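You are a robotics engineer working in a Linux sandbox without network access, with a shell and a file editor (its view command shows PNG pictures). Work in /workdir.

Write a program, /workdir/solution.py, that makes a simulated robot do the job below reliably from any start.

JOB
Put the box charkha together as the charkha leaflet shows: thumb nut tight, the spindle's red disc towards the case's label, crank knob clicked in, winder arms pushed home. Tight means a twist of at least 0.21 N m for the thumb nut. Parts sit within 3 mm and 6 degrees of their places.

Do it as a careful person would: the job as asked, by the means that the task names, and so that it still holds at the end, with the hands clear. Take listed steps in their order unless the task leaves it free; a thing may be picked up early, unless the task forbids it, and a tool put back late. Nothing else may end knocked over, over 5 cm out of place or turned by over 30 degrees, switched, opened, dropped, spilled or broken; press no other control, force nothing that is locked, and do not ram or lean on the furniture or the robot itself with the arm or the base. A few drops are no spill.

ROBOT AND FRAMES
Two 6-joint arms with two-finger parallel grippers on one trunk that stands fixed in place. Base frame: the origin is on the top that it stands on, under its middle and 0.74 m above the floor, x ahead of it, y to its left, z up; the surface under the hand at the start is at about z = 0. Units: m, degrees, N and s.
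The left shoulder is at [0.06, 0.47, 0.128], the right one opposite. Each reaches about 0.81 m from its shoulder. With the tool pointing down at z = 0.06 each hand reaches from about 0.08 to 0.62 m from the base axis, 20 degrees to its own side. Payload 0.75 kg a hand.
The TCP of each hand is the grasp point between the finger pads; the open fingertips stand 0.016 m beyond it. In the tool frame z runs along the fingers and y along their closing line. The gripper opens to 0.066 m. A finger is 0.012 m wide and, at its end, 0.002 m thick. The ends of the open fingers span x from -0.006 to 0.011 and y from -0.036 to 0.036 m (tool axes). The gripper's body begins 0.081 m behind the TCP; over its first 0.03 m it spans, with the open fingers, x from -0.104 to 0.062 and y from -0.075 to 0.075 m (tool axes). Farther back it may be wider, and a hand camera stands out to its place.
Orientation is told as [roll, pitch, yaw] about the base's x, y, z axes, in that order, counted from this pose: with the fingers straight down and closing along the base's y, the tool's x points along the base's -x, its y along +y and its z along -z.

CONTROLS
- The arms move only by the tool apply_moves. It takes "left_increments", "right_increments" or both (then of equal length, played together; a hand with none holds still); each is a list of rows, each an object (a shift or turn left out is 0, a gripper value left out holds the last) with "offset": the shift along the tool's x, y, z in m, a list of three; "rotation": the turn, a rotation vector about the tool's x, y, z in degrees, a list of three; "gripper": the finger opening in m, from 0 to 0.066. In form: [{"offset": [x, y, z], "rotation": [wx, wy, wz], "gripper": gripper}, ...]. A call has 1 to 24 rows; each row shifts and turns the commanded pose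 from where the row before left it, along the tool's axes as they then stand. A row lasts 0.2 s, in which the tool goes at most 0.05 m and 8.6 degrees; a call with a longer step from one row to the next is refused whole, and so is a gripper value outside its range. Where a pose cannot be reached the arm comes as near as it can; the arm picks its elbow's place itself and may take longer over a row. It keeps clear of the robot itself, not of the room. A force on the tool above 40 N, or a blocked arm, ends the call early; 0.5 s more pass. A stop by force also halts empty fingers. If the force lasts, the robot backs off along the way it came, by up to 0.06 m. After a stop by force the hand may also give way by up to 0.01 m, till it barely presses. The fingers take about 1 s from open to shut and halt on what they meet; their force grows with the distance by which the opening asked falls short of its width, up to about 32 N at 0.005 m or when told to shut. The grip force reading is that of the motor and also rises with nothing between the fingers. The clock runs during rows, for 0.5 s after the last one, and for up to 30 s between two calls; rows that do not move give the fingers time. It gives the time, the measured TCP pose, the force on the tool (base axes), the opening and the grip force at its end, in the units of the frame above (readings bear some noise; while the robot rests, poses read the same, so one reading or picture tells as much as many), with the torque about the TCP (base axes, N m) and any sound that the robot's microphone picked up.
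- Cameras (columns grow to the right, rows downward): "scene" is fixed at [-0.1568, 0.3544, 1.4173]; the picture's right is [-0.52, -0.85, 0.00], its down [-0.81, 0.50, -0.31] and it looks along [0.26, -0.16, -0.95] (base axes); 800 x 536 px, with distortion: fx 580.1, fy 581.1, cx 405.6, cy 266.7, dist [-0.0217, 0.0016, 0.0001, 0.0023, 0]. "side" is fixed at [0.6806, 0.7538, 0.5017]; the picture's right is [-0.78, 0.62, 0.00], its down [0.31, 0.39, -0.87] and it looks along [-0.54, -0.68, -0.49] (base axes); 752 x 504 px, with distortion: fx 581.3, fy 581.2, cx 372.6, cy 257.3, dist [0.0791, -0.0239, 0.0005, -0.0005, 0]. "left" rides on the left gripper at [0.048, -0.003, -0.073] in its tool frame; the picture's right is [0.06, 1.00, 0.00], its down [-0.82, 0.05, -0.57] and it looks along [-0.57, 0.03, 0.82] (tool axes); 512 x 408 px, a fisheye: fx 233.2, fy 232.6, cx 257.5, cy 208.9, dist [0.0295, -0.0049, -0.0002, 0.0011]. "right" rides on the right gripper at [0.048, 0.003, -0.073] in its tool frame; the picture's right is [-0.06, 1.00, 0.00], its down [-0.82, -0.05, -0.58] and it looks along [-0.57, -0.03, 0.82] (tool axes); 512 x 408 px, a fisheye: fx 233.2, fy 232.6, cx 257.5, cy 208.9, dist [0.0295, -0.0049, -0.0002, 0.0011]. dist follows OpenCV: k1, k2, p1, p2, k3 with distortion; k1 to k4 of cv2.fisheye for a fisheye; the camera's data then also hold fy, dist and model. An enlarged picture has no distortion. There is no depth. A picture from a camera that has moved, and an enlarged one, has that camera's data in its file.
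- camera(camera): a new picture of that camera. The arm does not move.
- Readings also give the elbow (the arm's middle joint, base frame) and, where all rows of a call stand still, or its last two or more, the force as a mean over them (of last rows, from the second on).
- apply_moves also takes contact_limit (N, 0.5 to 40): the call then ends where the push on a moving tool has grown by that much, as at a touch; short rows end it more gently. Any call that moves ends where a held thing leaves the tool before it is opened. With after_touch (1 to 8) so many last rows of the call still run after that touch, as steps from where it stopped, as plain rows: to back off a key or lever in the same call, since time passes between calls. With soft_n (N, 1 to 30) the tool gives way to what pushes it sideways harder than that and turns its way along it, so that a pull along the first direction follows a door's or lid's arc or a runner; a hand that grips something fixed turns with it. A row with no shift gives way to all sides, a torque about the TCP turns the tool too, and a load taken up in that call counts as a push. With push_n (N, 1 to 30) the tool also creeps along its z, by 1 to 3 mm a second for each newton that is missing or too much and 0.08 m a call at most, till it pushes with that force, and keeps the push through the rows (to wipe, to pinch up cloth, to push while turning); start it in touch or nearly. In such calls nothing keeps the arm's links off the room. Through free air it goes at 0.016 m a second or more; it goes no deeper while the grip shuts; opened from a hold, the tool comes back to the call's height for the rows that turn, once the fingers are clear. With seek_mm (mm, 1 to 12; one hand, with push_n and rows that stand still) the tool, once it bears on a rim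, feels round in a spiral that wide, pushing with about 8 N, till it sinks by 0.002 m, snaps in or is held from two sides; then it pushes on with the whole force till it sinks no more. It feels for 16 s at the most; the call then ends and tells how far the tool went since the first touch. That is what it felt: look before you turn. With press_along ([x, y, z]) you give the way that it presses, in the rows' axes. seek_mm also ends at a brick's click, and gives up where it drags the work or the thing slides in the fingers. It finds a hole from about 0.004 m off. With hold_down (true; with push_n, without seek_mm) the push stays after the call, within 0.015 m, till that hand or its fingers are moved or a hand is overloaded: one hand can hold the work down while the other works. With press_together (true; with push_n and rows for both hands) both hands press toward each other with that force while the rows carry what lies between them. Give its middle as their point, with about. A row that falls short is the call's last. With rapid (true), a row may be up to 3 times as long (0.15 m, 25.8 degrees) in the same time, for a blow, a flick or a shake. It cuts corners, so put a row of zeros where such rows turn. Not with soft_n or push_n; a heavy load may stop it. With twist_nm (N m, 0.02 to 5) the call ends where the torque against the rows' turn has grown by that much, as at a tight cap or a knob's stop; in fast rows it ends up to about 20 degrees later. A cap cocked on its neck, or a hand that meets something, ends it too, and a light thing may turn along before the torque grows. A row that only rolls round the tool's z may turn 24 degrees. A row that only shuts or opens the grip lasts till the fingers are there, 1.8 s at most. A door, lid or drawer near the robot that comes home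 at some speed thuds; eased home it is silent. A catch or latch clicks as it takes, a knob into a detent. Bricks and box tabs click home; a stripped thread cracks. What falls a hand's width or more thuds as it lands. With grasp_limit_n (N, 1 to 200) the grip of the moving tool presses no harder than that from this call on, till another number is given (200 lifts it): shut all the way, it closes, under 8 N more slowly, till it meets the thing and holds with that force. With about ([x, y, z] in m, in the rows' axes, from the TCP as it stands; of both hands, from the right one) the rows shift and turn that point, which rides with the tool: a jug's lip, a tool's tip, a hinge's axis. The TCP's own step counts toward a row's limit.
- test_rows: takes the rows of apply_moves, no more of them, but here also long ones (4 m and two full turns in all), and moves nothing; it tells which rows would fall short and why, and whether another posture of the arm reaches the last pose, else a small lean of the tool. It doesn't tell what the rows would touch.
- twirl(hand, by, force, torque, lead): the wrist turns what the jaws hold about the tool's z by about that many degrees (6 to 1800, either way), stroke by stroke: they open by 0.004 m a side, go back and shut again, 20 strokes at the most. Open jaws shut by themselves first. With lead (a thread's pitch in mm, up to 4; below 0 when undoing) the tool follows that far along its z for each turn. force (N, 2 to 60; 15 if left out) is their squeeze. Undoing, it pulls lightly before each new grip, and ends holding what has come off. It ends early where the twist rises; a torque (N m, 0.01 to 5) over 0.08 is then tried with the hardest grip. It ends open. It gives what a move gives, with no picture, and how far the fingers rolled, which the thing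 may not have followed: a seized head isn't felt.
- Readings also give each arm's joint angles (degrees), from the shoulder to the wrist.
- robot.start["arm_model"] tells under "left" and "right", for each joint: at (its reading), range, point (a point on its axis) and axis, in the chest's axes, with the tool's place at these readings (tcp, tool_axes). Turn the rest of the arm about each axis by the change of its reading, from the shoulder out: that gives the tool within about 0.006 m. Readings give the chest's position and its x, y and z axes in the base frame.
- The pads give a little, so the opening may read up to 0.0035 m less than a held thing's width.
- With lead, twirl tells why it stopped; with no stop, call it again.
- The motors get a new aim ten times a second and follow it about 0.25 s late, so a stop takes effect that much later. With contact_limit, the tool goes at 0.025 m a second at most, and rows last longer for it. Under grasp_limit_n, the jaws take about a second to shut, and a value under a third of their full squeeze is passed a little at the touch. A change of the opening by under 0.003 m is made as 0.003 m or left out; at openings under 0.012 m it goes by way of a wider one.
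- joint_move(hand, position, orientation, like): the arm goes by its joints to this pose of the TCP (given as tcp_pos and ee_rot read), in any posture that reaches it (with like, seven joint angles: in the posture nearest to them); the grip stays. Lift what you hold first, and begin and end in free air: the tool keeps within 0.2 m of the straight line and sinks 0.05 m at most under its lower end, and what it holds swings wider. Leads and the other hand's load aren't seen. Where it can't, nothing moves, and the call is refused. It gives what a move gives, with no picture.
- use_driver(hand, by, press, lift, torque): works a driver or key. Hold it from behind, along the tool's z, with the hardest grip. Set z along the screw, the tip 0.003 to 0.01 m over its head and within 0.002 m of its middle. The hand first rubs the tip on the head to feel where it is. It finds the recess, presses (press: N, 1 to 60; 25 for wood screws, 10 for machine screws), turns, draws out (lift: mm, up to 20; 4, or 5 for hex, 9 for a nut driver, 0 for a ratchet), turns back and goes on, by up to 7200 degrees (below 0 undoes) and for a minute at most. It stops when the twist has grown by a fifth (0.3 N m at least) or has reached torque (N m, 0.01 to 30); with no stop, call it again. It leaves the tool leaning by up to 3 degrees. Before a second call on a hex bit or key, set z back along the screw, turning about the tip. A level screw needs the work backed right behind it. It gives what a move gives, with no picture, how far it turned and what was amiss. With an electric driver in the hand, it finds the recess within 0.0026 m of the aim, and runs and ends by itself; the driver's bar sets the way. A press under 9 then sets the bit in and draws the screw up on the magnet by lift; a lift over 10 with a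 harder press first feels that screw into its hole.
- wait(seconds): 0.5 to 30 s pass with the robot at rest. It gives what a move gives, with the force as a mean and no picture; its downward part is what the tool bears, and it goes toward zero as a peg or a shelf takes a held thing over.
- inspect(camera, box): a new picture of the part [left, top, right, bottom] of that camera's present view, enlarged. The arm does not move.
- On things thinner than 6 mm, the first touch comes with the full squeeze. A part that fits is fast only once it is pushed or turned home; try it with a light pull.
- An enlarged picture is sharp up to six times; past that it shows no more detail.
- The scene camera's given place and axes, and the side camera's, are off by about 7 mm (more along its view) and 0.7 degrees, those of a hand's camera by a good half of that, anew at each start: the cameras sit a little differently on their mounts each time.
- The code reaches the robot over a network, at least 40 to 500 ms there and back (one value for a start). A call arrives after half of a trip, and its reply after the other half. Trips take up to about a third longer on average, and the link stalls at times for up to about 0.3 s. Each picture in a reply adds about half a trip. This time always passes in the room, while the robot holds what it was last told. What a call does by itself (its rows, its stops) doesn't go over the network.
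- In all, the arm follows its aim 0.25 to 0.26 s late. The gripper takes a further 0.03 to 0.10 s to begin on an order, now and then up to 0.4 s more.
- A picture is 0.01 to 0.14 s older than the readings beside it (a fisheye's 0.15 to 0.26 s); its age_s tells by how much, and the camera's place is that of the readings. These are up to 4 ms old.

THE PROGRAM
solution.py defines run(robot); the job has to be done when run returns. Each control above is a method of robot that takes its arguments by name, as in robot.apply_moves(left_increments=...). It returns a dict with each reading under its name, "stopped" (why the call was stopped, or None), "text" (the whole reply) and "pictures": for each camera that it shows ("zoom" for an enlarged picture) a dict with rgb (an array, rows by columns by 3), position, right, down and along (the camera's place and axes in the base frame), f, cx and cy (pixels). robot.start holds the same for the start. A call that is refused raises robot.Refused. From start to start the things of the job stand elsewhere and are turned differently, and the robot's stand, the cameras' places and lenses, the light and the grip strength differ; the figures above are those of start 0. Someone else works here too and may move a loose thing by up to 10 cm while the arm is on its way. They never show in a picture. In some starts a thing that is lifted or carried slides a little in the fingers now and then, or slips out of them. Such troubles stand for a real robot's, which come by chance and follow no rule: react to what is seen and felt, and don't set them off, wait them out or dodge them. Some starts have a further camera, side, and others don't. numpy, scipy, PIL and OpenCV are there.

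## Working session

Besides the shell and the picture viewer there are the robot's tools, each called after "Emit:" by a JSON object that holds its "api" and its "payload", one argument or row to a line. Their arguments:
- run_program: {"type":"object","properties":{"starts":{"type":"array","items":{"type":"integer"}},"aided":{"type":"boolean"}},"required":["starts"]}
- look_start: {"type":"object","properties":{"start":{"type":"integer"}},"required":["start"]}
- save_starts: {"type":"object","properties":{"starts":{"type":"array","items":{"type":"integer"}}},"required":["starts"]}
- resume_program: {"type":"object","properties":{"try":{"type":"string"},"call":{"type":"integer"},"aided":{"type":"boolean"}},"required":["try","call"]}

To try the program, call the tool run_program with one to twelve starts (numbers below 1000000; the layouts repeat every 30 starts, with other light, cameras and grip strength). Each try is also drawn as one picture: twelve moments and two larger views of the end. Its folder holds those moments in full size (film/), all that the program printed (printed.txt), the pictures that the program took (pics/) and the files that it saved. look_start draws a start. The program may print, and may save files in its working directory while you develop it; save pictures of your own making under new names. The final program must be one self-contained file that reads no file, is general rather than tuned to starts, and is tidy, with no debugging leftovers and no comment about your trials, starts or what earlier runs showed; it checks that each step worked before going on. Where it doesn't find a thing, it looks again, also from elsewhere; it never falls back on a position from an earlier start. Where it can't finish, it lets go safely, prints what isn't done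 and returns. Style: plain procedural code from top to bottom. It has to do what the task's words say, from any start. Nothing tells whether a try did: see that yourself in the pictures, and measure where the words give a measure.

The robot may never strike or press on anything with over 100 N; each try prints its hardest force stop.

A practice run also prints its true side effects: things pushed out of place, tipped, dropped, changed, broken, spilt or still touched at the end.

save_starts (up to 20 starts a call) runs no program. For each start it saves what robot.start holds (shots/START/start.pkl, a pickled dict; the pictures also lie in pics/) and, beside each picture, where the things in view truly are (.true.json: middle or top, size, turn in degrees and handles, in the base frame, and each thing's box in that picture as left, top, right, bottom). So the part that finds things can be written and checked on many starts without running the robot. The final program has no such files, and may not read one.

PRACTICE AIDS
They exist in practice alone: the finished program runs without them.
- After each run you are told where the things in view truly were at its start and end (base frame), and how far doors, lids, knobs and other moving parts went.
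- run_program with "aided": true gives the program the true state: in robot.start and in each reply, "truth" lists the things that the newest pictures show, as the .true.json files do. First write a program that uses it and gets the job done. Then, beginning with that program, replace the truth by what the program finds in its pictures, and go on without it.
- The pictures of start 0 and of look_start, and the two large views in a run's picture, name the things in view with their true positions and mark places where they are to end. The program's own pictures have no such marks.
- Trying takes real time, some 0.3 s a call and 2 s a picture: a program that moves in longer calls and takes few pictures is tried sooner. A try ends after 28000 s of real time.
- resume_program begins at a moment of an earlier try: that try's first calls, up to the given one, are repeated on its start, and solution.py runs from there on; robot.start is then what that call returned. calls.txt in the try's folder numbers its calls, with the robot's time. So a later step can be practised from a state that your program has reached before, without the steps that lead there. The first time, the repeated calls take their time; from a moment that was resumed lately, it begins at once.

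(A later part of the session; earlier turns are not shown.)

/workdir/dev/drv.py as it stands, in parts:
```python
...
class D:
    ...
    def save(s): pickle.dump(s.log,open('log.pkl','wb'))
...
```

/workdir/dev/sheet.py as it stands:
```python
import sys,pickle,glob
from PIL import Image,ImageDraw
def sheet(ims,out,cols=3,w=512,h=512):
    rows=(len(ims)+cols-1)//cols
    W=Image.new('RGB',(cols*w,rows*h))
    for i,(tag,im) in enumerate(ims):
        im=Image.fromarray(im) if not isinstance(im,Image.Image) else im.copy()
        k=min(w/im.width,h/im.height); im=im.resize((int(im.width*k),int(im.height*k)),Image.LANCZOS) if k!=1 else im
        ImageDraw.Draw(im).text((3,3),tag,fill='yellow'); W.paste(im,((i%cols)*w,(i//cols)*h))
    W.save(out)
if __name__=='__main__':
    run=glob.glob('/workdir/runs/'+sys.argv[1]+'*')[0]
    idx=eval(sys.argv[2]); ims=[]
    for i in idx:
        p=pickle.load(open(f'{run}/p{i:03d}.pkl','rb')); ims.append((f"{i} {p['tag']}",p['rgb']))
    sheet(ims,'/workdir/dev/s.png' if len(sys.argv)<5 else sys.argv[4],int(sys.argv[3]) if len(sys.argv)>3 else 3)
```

```bash
cd /workdir; cat src/d_fit.py; cat dev/core.py dev/kin.py dev/drv.py
```

```text
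# ---------------------------------------------------------------- fitting models to pictures

def pixels(view, X):
    """Where points of the camera's frame lie in the picture."""
    x, y, z = X[..., 0], X[..., 1], X[..., 2]
    if view.get("model") == "fisheye":
        r = np.hypot(x, y) + 1e-12
        t = np.arctan2(r, z)
        k1, k2, k3, k4 = view["dist"]
        s = t * (1 + t * t * (k1 + t * t * (k2 + t * t * (k3 + t * t * k4)))) / r
    else:
        s = 1 / np.maximum(z, 1e-3)
    return np.stack([view["cx"] + view["f"] * s * x, view["cy"] + view.get("fy", view["f"]) * s * y], -1)


def in_picture(view, u, margin=4):
    h, w = view["rgb"].shape[:2]
    ok = (u[..., 0] > margin) & (u[..., 0] < w - 1 - margin) & (u[..., 1] > margin) & (u[..., 1] < h - 1 - margin)
    if view.get("model") == "fisheye":
        ok &= np.hypot(u[..., 0] - view["cx"], u[..., 1] - view["cy"]) < 0.48 * w - margin
    return ok


def tones(rgb):
    """Brightness and two hue channels, on a log scale so that shadows change only the first."""
    g = np.log(np.asarray(rgb, np.float32) + 24)
    return np.stack([g.mean(-1) / 0.3, (g[..., 0] - g[..., 2]) / 0.22, (g[..., 0] - g[..., 1]) / 0.18], -1)


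def cast(scene, eye, rays):
    """Distance to, and shaded colour of, the first solid along each ray."""
    depth = np.full(len(rays), 9.0)
    colour = np.tile(np.array(CLOTH, float), (len(rays), 1))
    for model, M in scene:
        R = M[:3, :3]
        o, d = (eye - M[:3, 3]) @ R, rays @ R
        for c in model["cells"]:
            to = c["middle"] - o
            near = np.flatnonzero(to @ to - np.maximum(d @ to, 0) ** 2 < c["radius"] ** 2)
            if len(near) == 0:
                continue
            n = c["planes"][:, :3]
            rate = d[near] @ n.T
            t = (c["planes"][:, 3] - n @ o) / np.where(rate == 0, 1e-12, rate)
            entry = np.where(rate < 0, t, -1.0)
            face = entry.argmax(1)
            first = entry[np.arange(len(near)), face]
            hit = (first > 0) & (first < np.where(rate >= 0, t, 9.0).min(1)) & (first < depth[near])
            depth[near[hit]] = first[hit]
            colour[near[hit]] = c["colour"] * (0.5 + 0.5 * np.maximum(n[face[hit]] @ R[2], -0.3))[:, None]
    return depth, colour


def outline(model, M, view, others=(), gap=5.0, most=450):
    """Sample points on the model's visible edges, with the step in tone expected across each."""
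    C = view["pose"]
    eye, E = C[:3, 3], model["edges"]
    to_eye = apply(inv(M), eye) - E[:, 0]
    front, front2 = (to_eye * E[:, 2]).sum(1) > 0, (to_eye * E[:, 3]).sum(1) > 0
    index = np.flatnonzero((front != front2) | (front & ((E[:, 2] * E[:, 3]).sum(1) < 0.87)))
    K = inv(C) @ M
    steps = np.linspace(0, 1, 9)
    ends = apply(K, E[index, :1] + steps[:, None] * (E[index, 1:2] - E[index, :1]))
    u = pixels(view, ends)
    seen = in_picture(view, u, -60) & (ends[..., 2] > 0.01)
    length = np.minimum(norm(np.diff(u, axis=1), axis=2), 300) * (seen[:, 1:] | seen[:, :-1])
    total = np.r_[0, np.cumsum(length)]
    gap = max(gap, total[-1] / (2 * most))
    at = np.arange(gap / 2, total[-1], gap)
    k = np.searchsorted(total, at) - 1
    edge, part = index[k // 8], (k % 8 + (at - total[k]) / (total[k + 1] - total[k])) / 8
    X = E[edge, 0] + part[:, None] * (E[edge, 1] - E[edge, 0])
    D = unit(E[edge, 1] - E[edge, 0])
    ok = in_picture(view, pixels(view, apply(K, X)))
    edge, part, X, D = edge[ok], part[ok], X[ok], D[ok]
    to = apply(M, X) - eye
    ray = unit(to)
    across = unit(np.cross(ray, D @ M[:3, :3].T)) / view["f"]
    depth, colour = cast([(model, M), *others], eye, np.vstack([unit(ray + across), unit(ray - across)]))
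    depth, colour = depth.reshape(2, -1), colour.reshape(2, -1, 3)
    step = tones(colour[0]) - tones(colour[1])
    slack = 0.6 * MM + 4 * norm(to, axis=1) / view["f"]
    ok = (depth.max(0) > norm(to, axis=1) - slack) & (depth.min(0) > norm(to, axis=1) - 6 * slack)
    ok &= norm(step, axis=1) > 0.4
    return {"X": X[ok], "D": D[ok], "step": unit(step[ok]), "edge": edge[ok], "part": part[ok],
            "weight": np.minimum(1, norm(step[ok], axis=1) / 2)}


def linearise(samples, M, view):
    """Pixels and normals of the samples, and how the pixels move with a twist of the model."""
    K = inv(view["pose"]) @ M
    X = samples["X"]
    P = apply(K, X)
    u = pixels(view, P)
    J = np.stack([(pixels(view, P + 1e-6 * K[:3, a]) - u) / 1e-6 for a in range(3)], 2)
    tangent = unit((J @ samples["D"][..., None])[..., 0])
    return u, np.c_[-tangent[:, 1], tangent[:, 0]], np.concatenate([J, np.cross(X[:, None], J)], 2)


def toned(view, level=0):
    """The picture's tones, halved in size so many times."""
    levels = view.setdefault("tones", [])
    while len(levels) <= level:
        levels.append(cv2.pyrDown(levels[-1]) if levels else tones(view["rgb"]))
    return levels[level]


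def likeness(change, step):
    """How well measured changes in tone agree with the expected steps, from 0 to 1."""
    along = np.maximum((change * step).sum(-1), 0) ** 2
    return along / (along + 0.25) * along / ((change * change).sum(-1) + 1e-6)


def read_at(image, u):
    u = u.astype(np.float32)
    return cv2.remap(image, u[..., 0], u[..., 1], cv2.INTER_LINEAR, borderMode=cv2.BORDER_REPLICATE)


def search(sets, M, spread, rng, count=700):
    """A coarse-to-fine random search for the twist that lays the samples on like edges."""
    lin = []
    for view, samples in sets:
        pick = slice(None, None, 1 + len(samples["X"]) * len(sets) // 160)
        lin.append((view, samples["step"][pick].astype(np.float32), samples["weight"][pick],
                    *[a[pick] for a in linearise(samples, M, view)]))
    x = rng.standard_normal((count, 6)) @ spread.T
    x[0], size, to_sigma = 0, 1.0, inv(spread)
    while True:
        score, finest = -0.01 * (norm(x @ to_sigma.T, axis=1) ** 2) / 6, True
        for view, step, weight, u, n, J in lin:
            reach = size * np.sqrt(((n[:, None] @ J @ spread) ** 2).sum((1, 2)).mean())
            level = int(np.clip(np.ceil(np.log2(reach / 3.5)), 0, 4))
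            finest &= reach < 1.6
            at = (u + (x @ J.reshape(-1, 6).T).reshape(len(x), -1, 2)) / 2 ** level
            image = toned(view, level)
            change = read_at(image, at + 1.3 * n) - read_at(image, at - 1.3 * n)
            score += likeness(change, step) @ weight / weight.sum() / len(lin)
        best = x[np.argsort(-score)[:12]]
        if finest or size < 0.02:
            return best[0]
        size /= 2
        x = best[np.arange(count // 2) % 12] + size * rng.standard_normal((count // 2, 6)) @ spread.T
        x[:12] = best


def edge_offsets(view, samples, u, n, reach):
    """For each sample, the distance along its normal to the likeliest edge, and that edge's likeness."""
    s = np.arange(-reach - 3, reach + 3.01, 0.5)
    line = u[:, None] + s[:, None] * n[:, None]
    side = 1.5 * np.c_[n[:, 1], -n[:, 0]][:, None]
    profile = sum(read_at(toned(view), line + k * side) for k in (-1, 0, 1)) / 3
    k = np.arange(-5, 6) * 0.5
    kernel = k * np.exp(-k * k / 1.3)
    change = cv2.filter2D(profile, -1, (3 * kernel / (kernel @ k))[None].astype(np.float32))[:, 5:-5]
    s = s[6:-6]
    along = (change * samples["step"][:, None]).sum(2)
    peak = (along[:, 1:-1] > along[:, :-2]) & (along[:, 1:-1] >= along[:, 2:])
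    like = likeness(change[:, 1:-1], samples["step"][:, None]) * peak
    j, i = (like * np.exp(-(s / reach) ** 2)).argmax(1), np.arange(len(u))
    a, b, c = along[i, j], along[i, j + 1], along[i, j + 2]
    return s[j] + np.clip(0.25 * (a - c) / np.minimum(a - 2 * b + c, -1e-6), -0.5, 0.5), like[i, j]


def fit(model, start, views, sigma, others=(), coarse=True):
    """Fit a model to pictures. sigma says how far it may be from start, along and about its own axes.

    Returns the pose, the share of its outline that lies on like edges, and the pose's covariance.
    """
    spread = np.diag(sigma) if np.ndim(sigma) == 1 else sigma
    prior = inv(spread @ spread.T)
    M, H, score = start, prior, 0.0
    for stage, reaches in enumerate([(), (4, 3), (2.5, 2, 2)]):
        if stage == 0 and not coarse:
            continue
        sets = [(v, outline(model, M, v, others)) for v in views]
        sets = [(v, s) for v, s in sets if len(s["X"]) >= 8]
        if not sets:
            return start, 0.0, inv(prior)
        if stage == 0:
            M = M @ twist(search(sets, M, spread, np.random.default_rng(0)))
        for reach in reaches:
            rows = []
            for view, samples in sets:
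                u, n, J = linearise(samples, M, view)
                d, like = edge_offsets(view, samples, u, n, reach)
                rows.append(np.c_[(n[:, None] @ J)[:, 0], d, like, samples["weight"]])
            rows = np.vstack(rows)
            J, d, like, weight = rows[:, :6], *rows[:, 6:].T
            x, away = np.zeros(6), untwist(inv(start) @ M)
            for _ in range(4):
                w = like * weight / (1 + ((d - J @ x) / (0.35 * reach)) ** 2) ** 2
                H = prior + J.T @ (J * w[:, None])
                x = np.linalg.solve(H, J.T @ (w * d) - prior @ away)
            M = M @ twist(x)
            score = np.average(np.minimum(1, like / 0.4) * (np.abs(d - J @ x) < 1.2), weights=weight)
    return M, score, inv(H)


import glob as _g
exec(compile(''.join(open('/workdir/src/'+f).read() for f in ('a_math.py','b_solids.py','d_fit.py')),'core','exec'))
import pickle,json,glob,inspect as _insp
from PIL import Image
from sheet import sheet
import kin
CLOTH=(95,115,135); TEAK=(170,115,78); BEECH=(225,178,112); ROSE=(105,64,58); STEEL=(170,158,145); BLACK=(62,60,60); BRASS=(205,165,60); RED=(215,40,45); HOLE=(45,32,22); ALU=(190,192,192)
def campose(p):
    U,_,Vt=np.linalg.svd(np.c_[p['right'],p['down'],p['along']]); return pose(U@Vt,p['position'])
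def load(run,i):
    d=glob.glob(f'/workdir/runs/{run}*')[0]
    v=pickle.load(open(f'{d}/p{i:03d}.pkl','rb')); v['pose']=campose(v); return v
def loadz(run,i,kind='zoom'):
    d=glob.glob(f'/workdir/runs/{run}*')[0]
    p=json.load(open(f'{d}/pics/{i:03d}_{kind}.json')); p['rgb']=np.array(Image.open(f'{d}/pics/{i:03d}_{kind}.png').convert('RGB')); p['pose']=campose(p); return p
def draw(v,items,others=(),scale=1,gamma=.8):
    im=cv2.resize((255*(v['rgb']/255.)**gamma).astype(np.uint8),None,fx=scale,fy=scale,interpolation=cv2.INTER_CUBIC)
    for k,(m,M) in enumerate(items):
        s=outline(m,M,v,[o for j,o in enumerate(items) if j!=k]+list(others),5/scale,1500)
        for p in (pixels(v,apply(inv(v['pose'])@M,s['X']))+.5)*scale-.5:
            x,y=int(round(p[0])),int(round(p[1])); im[y,x:x+2]=[(0,255,0),(0,255,255),(255,0,255)][k%3]
    return im
def defaults(f): return {k:v.default for k,v in _insp.signature(f).parameters.items() if v.default is not _insp.Parameter.empty}
def fitdims(build,P,free,groups,reaches=(6,5,4,4,3,3,2,2,2),prior=2.,sig=(.005,.03),anchor=False):
    """groups: dict(views=[..], M=pose, others=fn(view)->list, kw=fn(view)->extra build args)"""
    P=dict(P); P0=dict(P); nv=len(groups); nf=len(free)
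    for g in groups: g.setdefault('M0',g['M'].copy())
    for it,reach in enumerate(reaches):
        cache={}
        H=np.zeros((6*nv+nf,)*2); g0=np.zeros(6*nv+nf); stats=[]
        for k,g in enumerate(groups):
            M=g['M']
            for v in g['views']:
                kw=g['kw'](v) if 'kw' in g else {}; key=str(kw)
                if key not in cache: cache[key]=(build(**P,**kw),[build(**{**P,f:P[f]+.01},**kw)['edges'] for f in free])
                m,ms=cache[key]
                s=outline(m,M,v,g['others'](v) if 'others' in g else (),4,600)
                if len(s['X'])<5: continue
                u,n,J2=linearise(s,M,v); d,w=edge_offsets(v,s,u,n,reach)
                J=np.zeros((len(u),6+nf)); J[:,:6]=(n[:,None]@J2)[:,0]
                for a,E in enumerate(ms):
                    e=s['edge']; X=E[e,0]+s['part'][:,None]*(E[e,1]-E[e,0]); J[:,6+a]=((X-s['X'])*J[:,:3]).sum(1)/.01
                stats.append((np.r_[6*k+np.arange(6),6*nv+np.arange(nf)],J,d,w*s['weight']))
            pr=np.r_[[1/sig[0]**2]*3,[1/sig[1]**2]*3]
            H[6*k+np.arange(6),6*k+np.arange(6)]+=pr
            if anchor: g0[6*k:6*k+6]-=pr*untwist(inv(g['M0'])@M)
        for a,f in enumerate(free): H[6*nv+a,6*nv+a]+=4/prior**2; g0[6*nv+a]+=(P0[f]-P[f])*4/prior**2
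        x=np.zeros(6*nv+nf)
        for _ in range(4):
            HH=H.copy(); gg=g0.copy()
            for ix,J,d,w in stats:
                ww=w/(1+((d-J@x[ix])/(reach*.35))**2)**2; HH[np.ix_(ix,ix)]+=J.T@(J*ww[:,None]); gg[ix]+=J.T@(d*ww)
            x=np.linalg.solve(HH,gg)
        for k,g in enumerate(groups): g['M']=g['M']@twist(x[6*k:6*k+6])
        for a,f in enumerate(free): P[f]+=x[6*nv+a]
    sd=np.sqrt(np.diag(inv(HH)))
    print(' '.join('%s=%.2f(%.2f)'%(k,P[k],sd[6*nv+a]) for a,k in enumerate(free)))
    q=[float(((np.abs(d)<1)&(w>.1)).mean()) for ix,J,d,w in stats]; print('inliers',np.round(q if len(q)<14 else np.percentile(q,[0,10,50,90]),2))
    return P
def pnp(v,M,X,U):
    X=np.array(X,float)*MM; K=inv(v['pose'])
    s=least_squares(lambda x:np.r_[(pixels(v,apply(K@M@twist(x),X))-U).ravel(),x[:3]/.02,x[3:]/.1],np.zeros(6))
    return M@twist(s.x)
def about(C,M,st,sr):
    """spread (object twist) for camera-centred uncertainty"""
    K=inv(M)@C; R=K[:3,:3]; p=K[:3,3]; A=np.zeros((6,6)); A[:3,:3]=R*st; A[3:,3:]=R*sr; A[:3,3:]=np.cross(p,R.T).T*sr
    return A
MOUNT={h:pose(kin.ex(np.zeros(3))@np.linalg.svd(np.array([[.0595*s,-.8158,-.5753],[.9982,.0487*s,.0344*s],[.0,-.5762,.8173]]))[0]@np.linalg.svd(np.array([[.0595*s,-.8158,-.5753],[.9982,.0487*s,.0344*s],[.0,-.5762,.8173]]))[2],[.048,-.003*s,-.0733]) for h,s in (('left',1),('right',-1))}
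import numpy as np
from scipy.spatial.transform import Rotation as Rot
R0=np.diag([-1.,1,-1])
SIGN={'left':-1,'right':1}
SH={'left':np.array([.06,.47,.128]),'right':np.array([.06,-.47,.128])}
def Rx(a): c,s=np.cos(a),np.sin(a); return np.array([[1,0,0],[0,c,-s],[0,s,c]])
def Ry(a): c,s=np.cos(a),np.sin(a); return np.array([[c,0,s],[0,1,0],[-s,0,c]])
def Rz(a): c,s=np.cos(a),np.sin(a); return np.array([[c,-s,0],[s,c,0],[0,0,1]])
def T(R=np.eye(3),p=(0,0,0)):
    M=np.eye(4); M[:3,:3]=R; M[:3,3]=p; return M
inv=np.linalg.inv
def rpy2R(a): return Rot.from_euler('xyz',a,degrees=True).as_matrix()@R0
def R2rpy(R): return Rot.from_matrix(R@R0).as_euler('xyz',degrees=True)
def rv(R): return Rot.from_matrix(R).as_rotvec()
def ex(w): return Rot.from_rotvec(w).as_matrix()
def pose(r,h): return T(rpy2R(r[h+'_ee_rot']),r[h+'_tcp_pos'])
UP=np.array([.05955,0,.3]); LT=.1997
def fk(h,a,elbow=False):
    B=Rz(a[0]); e=SH[h]+B@Ry(a[1])@UP; F=B@Ry(a[1]+a[2]); w=e+F[:,2]*.3
    R=F@Rz(a[3])@Ry(a[4])@Rz(a[5])
    M=T(R,w+R[:,2]*LT)
    return (M,e) if elbow else M
def joints(r,h):
    q=np.radians(r[h+'_joint angles']); s=SIGN[h]
    return np.array([s*q[0],q[1],q[3],s*q[4],q[5],s*q[6]])
def ik(h,M):
    w=M[:3,3]-M[:3,2]*LT-SH[h]
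    az=np.arctan2(w[1],w[0]); r=np.hypot(w[0],w[1]); d=np.linalg.norm(w); L=np.linalg.norm(UP); off=np.arctan2(UP[0],UP[2])
    if d>L+.3: return None
    bend=np.arccos((d*d-L*L-.09)/(2*L*.3)); al=np.arccos((d*d+L*L-.09)/(2*L*d))
    q2=np.arctan2(r,w[2])-al-off; q4=bend+off
    W=(Rz(az)@Ry(q2+q4)).T@M[:3,:3]
    return np.array([az,q2,q4,np.arctan2(W[1,2],W[0,2]),np.arccos(W[2,2]),np.arctan2(W[2,1],-W[2,0])])
def jac(h,a):
    M=fk(h,a); J=np.zeros((6,6))
    for i in range(6):
        b=a.copy(); b[i]+=1e-6; N=fk(h,b)
        J[:3,i]=(N[:3,3]-M[:3,3])/1e-6; J[3:,i]=rv(N[:3,:3]@M[:3,:3].T)/1e-6
    return J
def fine_joints(r,h):
    a=joints(r,h); a0=a.copy(); M=pose(r,h); e0=np.array(r[h+'_elbow'])
    def res(a):
        N,e=fk(h,a,True)
        return np.r_[(N[:3,3]-M[:3,3])/1e-4,rv(N[:3,:3]@M[:3,:3].T)/np.radians(.04),(e-e0)/1e-4,(a-a0)/np.radians(.04)]
    from scipy.optimize import least_squares
    return least_squares(res,a).x
import pickle,time,numpy as np
from kin import *
class D:
    def __init__(s,robot):
        s.rb=robot; s.r=robot.start; s.cmd={h:pose(s.r,h) for h in SIGN}; s.log=[]; s.n=0; s.t0=time.time()
    def note(s,r,tag=''):
        s.r=r; s.log.append((tag,{k:v for k,v in r.items() if k not in('pictures','text','truth')},{h:s.cmd[h].copy() for h in SIGN})); return r
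    def rows(s,h,poses,grip=None,tag='',**kw):
        rows=[]; c=s.cmd[h]
        for M in poses:
            d=inv(c)@M; rows.append({'offset':d[:3,3].tolist(),'rotation':np.degrees(rv(d[:3,:3])).tolist()}); c=M
        if grip is not None: rows[0]['gripper']=grip
        r=s.rb.apply_moves(**{h+'_increments':rows},**kw); s.cmd[h]=c
        s.note(r,tag)
        if r['stopped']: print('STOPPED',r['stopped']); s.cmd[h]=pose(r,h)
        return r
    def line(s,h,M,step=.04,ang=8,grip=None,tag='',**kw):
        c=s.cmd[h]; w=rv(c[:3,:3].T@M[:3,:3]); d=M[:3,3]-c[:3,3]
        n=max(1,int(np.ceil(max(np.linalg.norm(d)/step,np.degrees(np.linalg.norm(w))/ang))))
        P=[T(c[:3,:3]@ex(w*i/n),c[:3,3]+d*i/n) for i in range(1,n+1)]
        for i in range(0,n,24):
            r=s.rows(h,P[i:i+24],grip,tag,**kw)
            if r['stopped']: break
        return r
    def jline(s,h,M,grip=None):
        a=ik(h,s.cmd[h]); b=ik(h,M)
        n=1
        while True:
            P=[fk(h,a+(b-a)*i/n) for i in range(n+1)]
            if all(np.linalg.norm(P[i+1][:3,3]-P[i][:3,3])<.045 and np.linalg.norm(rv(P[i+1][:3,:3]@P[i][:3,:3].T))<np.radians(8) for i in range(n)): break
            n+=1
        for i in range(1,n+1,24): r=s.rows(h,P[i:i+24],grip)
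        return r
    def jm(s,h,M):
        r=s.rb.joint_move(hand=h,position=M[:3,3].tolist(),orientation=R2rpy(M[:3,:3]).tolist()); s.cmd[h]=M.copy(); return s.note(r,'jm')
    def wait(s,t=.5,tag='wait'): return s.note(s.rb.wait(seconds=t),tag)
    def pic(s,cam,box=None,tag=''):
        r=s.rb.camera(camera=cam) if box is None else s.rb.inspect(camera=cam,box=[float(b) for b in box])
        p=dict(list(r['pictures'].values())[0]); p['cam']=cam; p['tag']=tag; p['read']=s.log[-1][1] if s.log else {k:v for k,v in s.r.items() if k!='pictures'}; p['truth']=r.get('truth')
        pickle.dump(p,open('p%03d.pkl'%s.n,'wb')); s.n+=1
        return p
    def save(s): pickle.dump(s.log,open('log.pkl','wb'))
    def show(s,h,tag=''):
        r=s.r; print(tag,'t',r['time_s'],r[h+'_tcp_pos'],r[h+'_ee_rot'],'F',r[h+'_contact_force'],'T',r[h+'_ft_torque'],r[h+'_grip_width'],r[h+'_gripper_force'],r['stopped'])
def down(p,yaw=0,pitch=0): return T(Rz(np.radians(yaw))@Ry(np.radians(pitch))@R0,p)
def project(p,X):
    X=np.atleast_2d(X)-p['position']; x=X@p['right']; y=X@p['down']; z=X@p['along']
    if p.get('model')=='fisheye':
        r=np.hypot(x,y)+1e-12; t=np.arctan2(r,z); k=p['dist']; td=t*(1+k[0]*t**2+k[1]*t**4+k[2]*t**6+k[3]*t**8)
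        return np.c_[p['cx']+p['f']*td*x/r,p['cy']+p['fy']*td*y/r]
    x=x/z;y=y/z
    if p.get('model')=='radial':
        k1,k2,p1,p2,k3=p['dist']; r2=x*x+y*y; g=1+k1*r2+k2*r2**2+k3*r2**3
        x,y=x*g+2*p1*x*y+p2*(r2+2*x*x),y*g+p1*(r2+2*y*y)+2*p2*x*y
    return np.c_[p['cx']+p['f']*x,p['cy']+p.get('fy',p['f'])*y]
```

```bash
cd /workdir; cat dev/d_case.py dev/d_case2.py dev/sheet.py dev/truth.py; cat solution.py
```

```text
from core import *
def fingers(g):
    out=[]
    for s in (1,-1):
        f=loft([rect(-20.3,17.8,s*(g/2+5.1),s*(g/2+25.2),-35),rect(-1.9,8,s*(g/2-.05),s*(g/2+1.5),15.9)],BLACK)
        f['edges']=f['edges'][4:]
        out+=[f,bulk(box(-30,28,s*(g/2+5),s*(g/2+70),-68,-27,BLACK))]
    return join(*out)
BACK=[(bulk(box(-900,900,-900,900,300,310,(340,340,340))),np.eye(4))]
def case(L=190,W=80,rim=22,wall=7,floor=14,sx=-108,sh=40,a1=-22,h1=86,a2=105,h2=64,r=3,rs=3,ch=1,cz=1.5,rx0=-166,rx1=-126,ry=33,rw=3,rh=18,rt=20):
    pin=lambda x,h,r: lathe([(r,floor),(r,h-cz),(r-ch,h)],STEEL,x,0,12)
    rail=lambda y: loft([[(x,y-rw,floor),(x,y+rw,floor),(x,y+rw,rh),(x,y,rt),(x,y-rw,rh)] for x in (rx0,rx1)],ROSE)
    shell=loft([rect(-L,L,-W,W,0),rect(-L,L,-W,W,rim),rect(-L+wall,L-wall,-W+wall,W-wall,rim+1e-4),rect(-L+wall,L-wall,-W+wall,W-wall,floor)],TEAK)
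    shell['cells']=[]
    walls=[box(-L,L,-W,W,0,floor,TEAK),box(-L,L,-W,-W+wall,0,rim,TEAK),box(-L,L,W-wall,W,0,rim,TEAK),box(-L,-L+wall,-W,W,0,rim,TEAK),box(L-wall,L,-W,W,0,rim,TEAK)]
    return join(shell,*map(bulk,walls),pin(sx,sh,rs),pin(a1,h1,r),pin(a2,h2,r),rail(ry),rail(-ry))
def mounts(run):
    out={}
    for h,o in (('left',0),('right',41)):
        V=[load(run,o+i) for i in range(2)]
        for v in V: v['pose']=MOUNT[h]
        M,sc,_=fit(fingers(66),np.eye(4),V,[.004]*3+[.004]*3,BACK); out[h]=inv(M)@MOUNT[h]
    return out
if __name__=='__main__':
  import time
  m=case(); out=[]; F=fingers(66); t0=time.time()
  for s,c in ((0,[.25,.03]),(2,[.25,.03]),(3,[.25,.03]),(5,[.3,.08])):
    W=upright([*c,0],-np.pi/2); run=f'007_start{s}'; mt=mounts(run); sc=[]
    for i in range(len(glob.glob(f'/workdir/runs/{run}/p0*.pkl'))):
        v=load(run,i)
        if v['tag']=='case':
            oth=[(F,v['pose']@inv(mt[v['cam']]))]
            M,q,_=fit(m,W,[v],about(v['pose'],W,.006,.035),oth)
            M,q,_=fit(m,M,[v],about(v['pose'],M,.003,.015),oth); sc.append(q)
        if v['tag'] in('case','casez'): out.append((s,i,v['tag'],M,W,oth,q,mt[v['cam']]))
    print(np.round(sc,2),time.time()-t0)
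  pickle.dump(out,open('casefits.pkl','wb'))
from d_case import *
out=pickle.load(open('casefits.pkl','rb')); G=[]
for s,i,tag,M,W,oth,q,mt in out:
    v=load(f'007_start{s}',i)
    if tag=='case': G.append(dict(views=[v],M=M,others=lambda v,o=oth:o,s=s,i=i,W=W,mt=mt))
    else: G[-1]['views'].append(v)
Z=[g for g in G if len(g['views'])==2]
P=defaults(case)
P=fitdims(case,P,[k for k in P if k!='L'],Z,(6,5,4,3,3,2,2,2))
m=case(**P)
for g in G: g['M'],g['q'],g['cov']=fit(m,g['M'],g['views'],[.005]*3+[.03]*3,g['others'](0),False)
pickle.dump([dict(s=g['s'],i=g['i'],M=g['M'],W=g['W'],mt=g['mt'],cov=g['cov'],pose=g['views'][0]['pose'],read=g['views'][0]['read'],h=g['views'][0]['cam']) for g in G],open('casefits2.pkl','wb'))
sheet([('',draw(g['views'][1],[(m,g['M'])],g['others'](0))) for g in Z[:40:5]],'s.png',4,500,500)
import sys,pickle,glob
from PIL import Image,ImageDraw
def sheet(ims,out,cols=3,w=512,h=512):
    rows=(len(ims)+cols-1)//cols
    W=Image.new('RGB',(cols*w,rows*h))
    for i,(tag,im) in enumerate(ims):
        im=Image.fromarray(im) if not isinstance(im,Image.Image) else im.copy()
        k=min(w/im.width,h/im.height); im=im.resize((int(im.width*k),int(im.height*k)),Image.LANCZOS) if k!=1 else im
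        ImageDraw.Draw(im).text((3,3),tag,fill='yellow'); W.paste(im,((i%cols)*w,(i//cols)*h))
    W.save(out)
if __name__=='__main__':
    run=glob.glob('/workdir/runs/'+sys.argv[1]+'*')[0]
    idx=eval(sys.argv[2]); ims=[]
    for i in idx:
        p=pickle.load(open(f'{run}/p{i:03d}.pkl','rb')); ims.append((f"{i} {p['tag']}",p['rgb']))
    sheet(ims,'/workdir/dev/s.png' if len(sys.argv)<5 else sys.argv[4],int(sys.argv[3]) if len(sys.argv)>3 else 3)
import json,pickle,glob,numpy as np
def truth(s):
    out={}
    for f in sorted(glob.glob(f'/workdir/shots/{s}/pics/*.true.json')):
        for t in json.load(open(f))['things']:
            out[(t['name'],tuple(t['centre']))]=t
    return sorted(out.values(),key=lambda t:t['name'])
def start(s): return pickle.load(open(f'/workdir/shots/{s}/start.pkl','rb'))
import sys; sys.path.insert(0,'/workdir/dev')
from drv import *
def run(robot):
    d=D(robot)
    tr=robot.start['truth']
    tr=tr['things'] if isinstance(tr,dict) else tr
    c=np.array([t for t in tr if t['name']=='charkha case'][0]['centre'][:2])
    print('case',c, time.time())
    rng=np.random.default_rng(int(abs(robot.start['left_tcp_pos'][0])*1e4))
    d.jm('right',down([.25,-.35,.25]))
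    for h in ('left','right'):
        s=-SIGN[h]
        d.jm(h,down([.25,.25*s,.2],-40*s))
        d.wait()
        for g in (.066,.045,.025,.0):
            d.rows(h,[d.cmd[h]],grip=g); d.wait(); d.pic(h,tag='fing'); d.pic(h,[140,110,375,345],tag='fingz')
        d.rows(h,[d.cmd[h]],grip=.066)
        n=0
        while n<22:
            X=np.r_[c+[rng.uniform(-.03,.03),s*rng.uniform(-.12,.17)],.03]
            R=down([0,0,0],-s*rng.uniform(-60,170),rng.uniform(-25,25))[:3,:3]@Rx(np.radians(rng.uniform(-12,12)))
            dist=rng.uniform(.13,.3)
            v=np.array([-.3,0,.95]); v/=np.linalg.norm(v)
            M=T(R,X-R@(v*dist+np.array([.048,0,-.073])))
            a=ik(h,M)
            if a is None or a[2]<np.radians(25) or abs(a[5])>2.9 or a[4]>2.1 or M[2,3]<.07 or M[0,3]>c[0]+.12 or M[0,3]<.17: continue
            if M[2,3]<.125 and min(abs(M[1,3]-c[1]-.023),abs(M[1,3]-c[1]+.104))<.07: continue
            k=d.cmd[h].copy()
            if k[2,3]<.14: k[2,3]=.14; d.line(h,k)
            N=M.copy(); N[2,3]=max(N[2,3],.14); d.jline(h,N); d.line(h,M); d.wait()
            pic=d.pic(h,tag='case')
            if n%2==0:
                P=np.array([[c[0],c[1]+.108,.03],[c[0],c[1]+.022,.05],[c[0],c[1]-.105,.04]])
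                P=P[np.linalg.norm(P-X,axis=1).argmin()]
                u=project(pic,P)[0]; w=70; u=np.clip(u,w+30,[512-w-30,408-w-30])
                d.pic(h,[u[0]-w,u[1]-w,u[0]+w,u[1]+w],tag='casez')
            n+=1
        k=d.cmd[h].copy(); k[2,3]=max(k[2,3],.16); d.line(h,k)
        d.jline(h,down([.25,.38*s,.25]))
    d.save(); print(time.time())
```

View /workdir/start0/pics/000_scene.png

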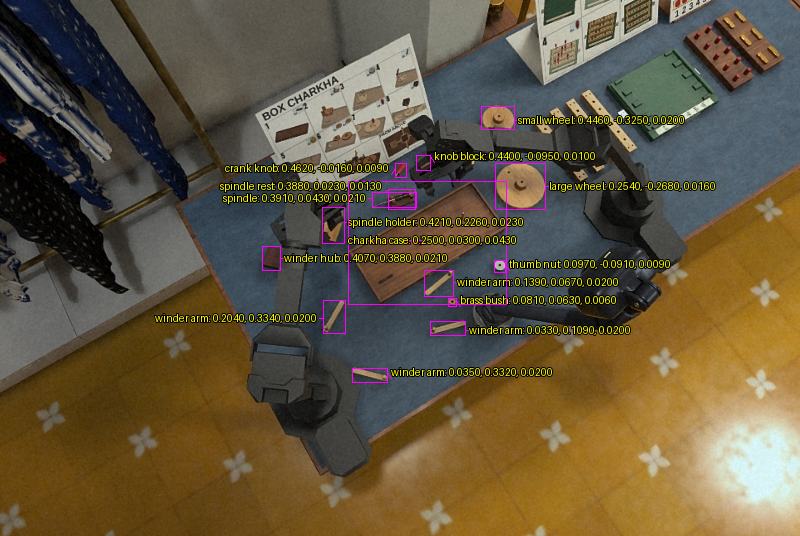

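View /workdir/start0/pics/000_side.png

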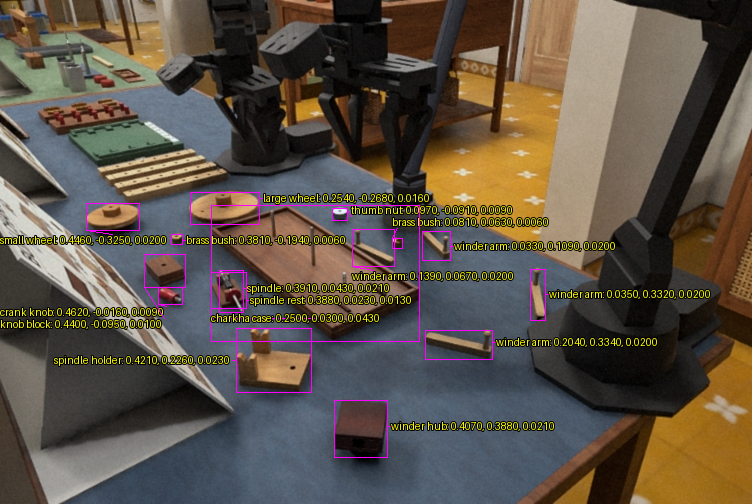

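```bash
cd /workdir/dev; python3 sheet.py 006_start0 "[1,3,5,7,9,11,13,21,23,25,35,37,39,41,27,29]" 4 s.png; python3 -c "
from PIL import Image
im=Image.open('s.png'); print(im.size); im.crop((0,0,2048,1024)).save('m0.png'); im.crop((0,1024,2048,2048)).save('m1.png')"
```

```text
(2048, 2048)
```

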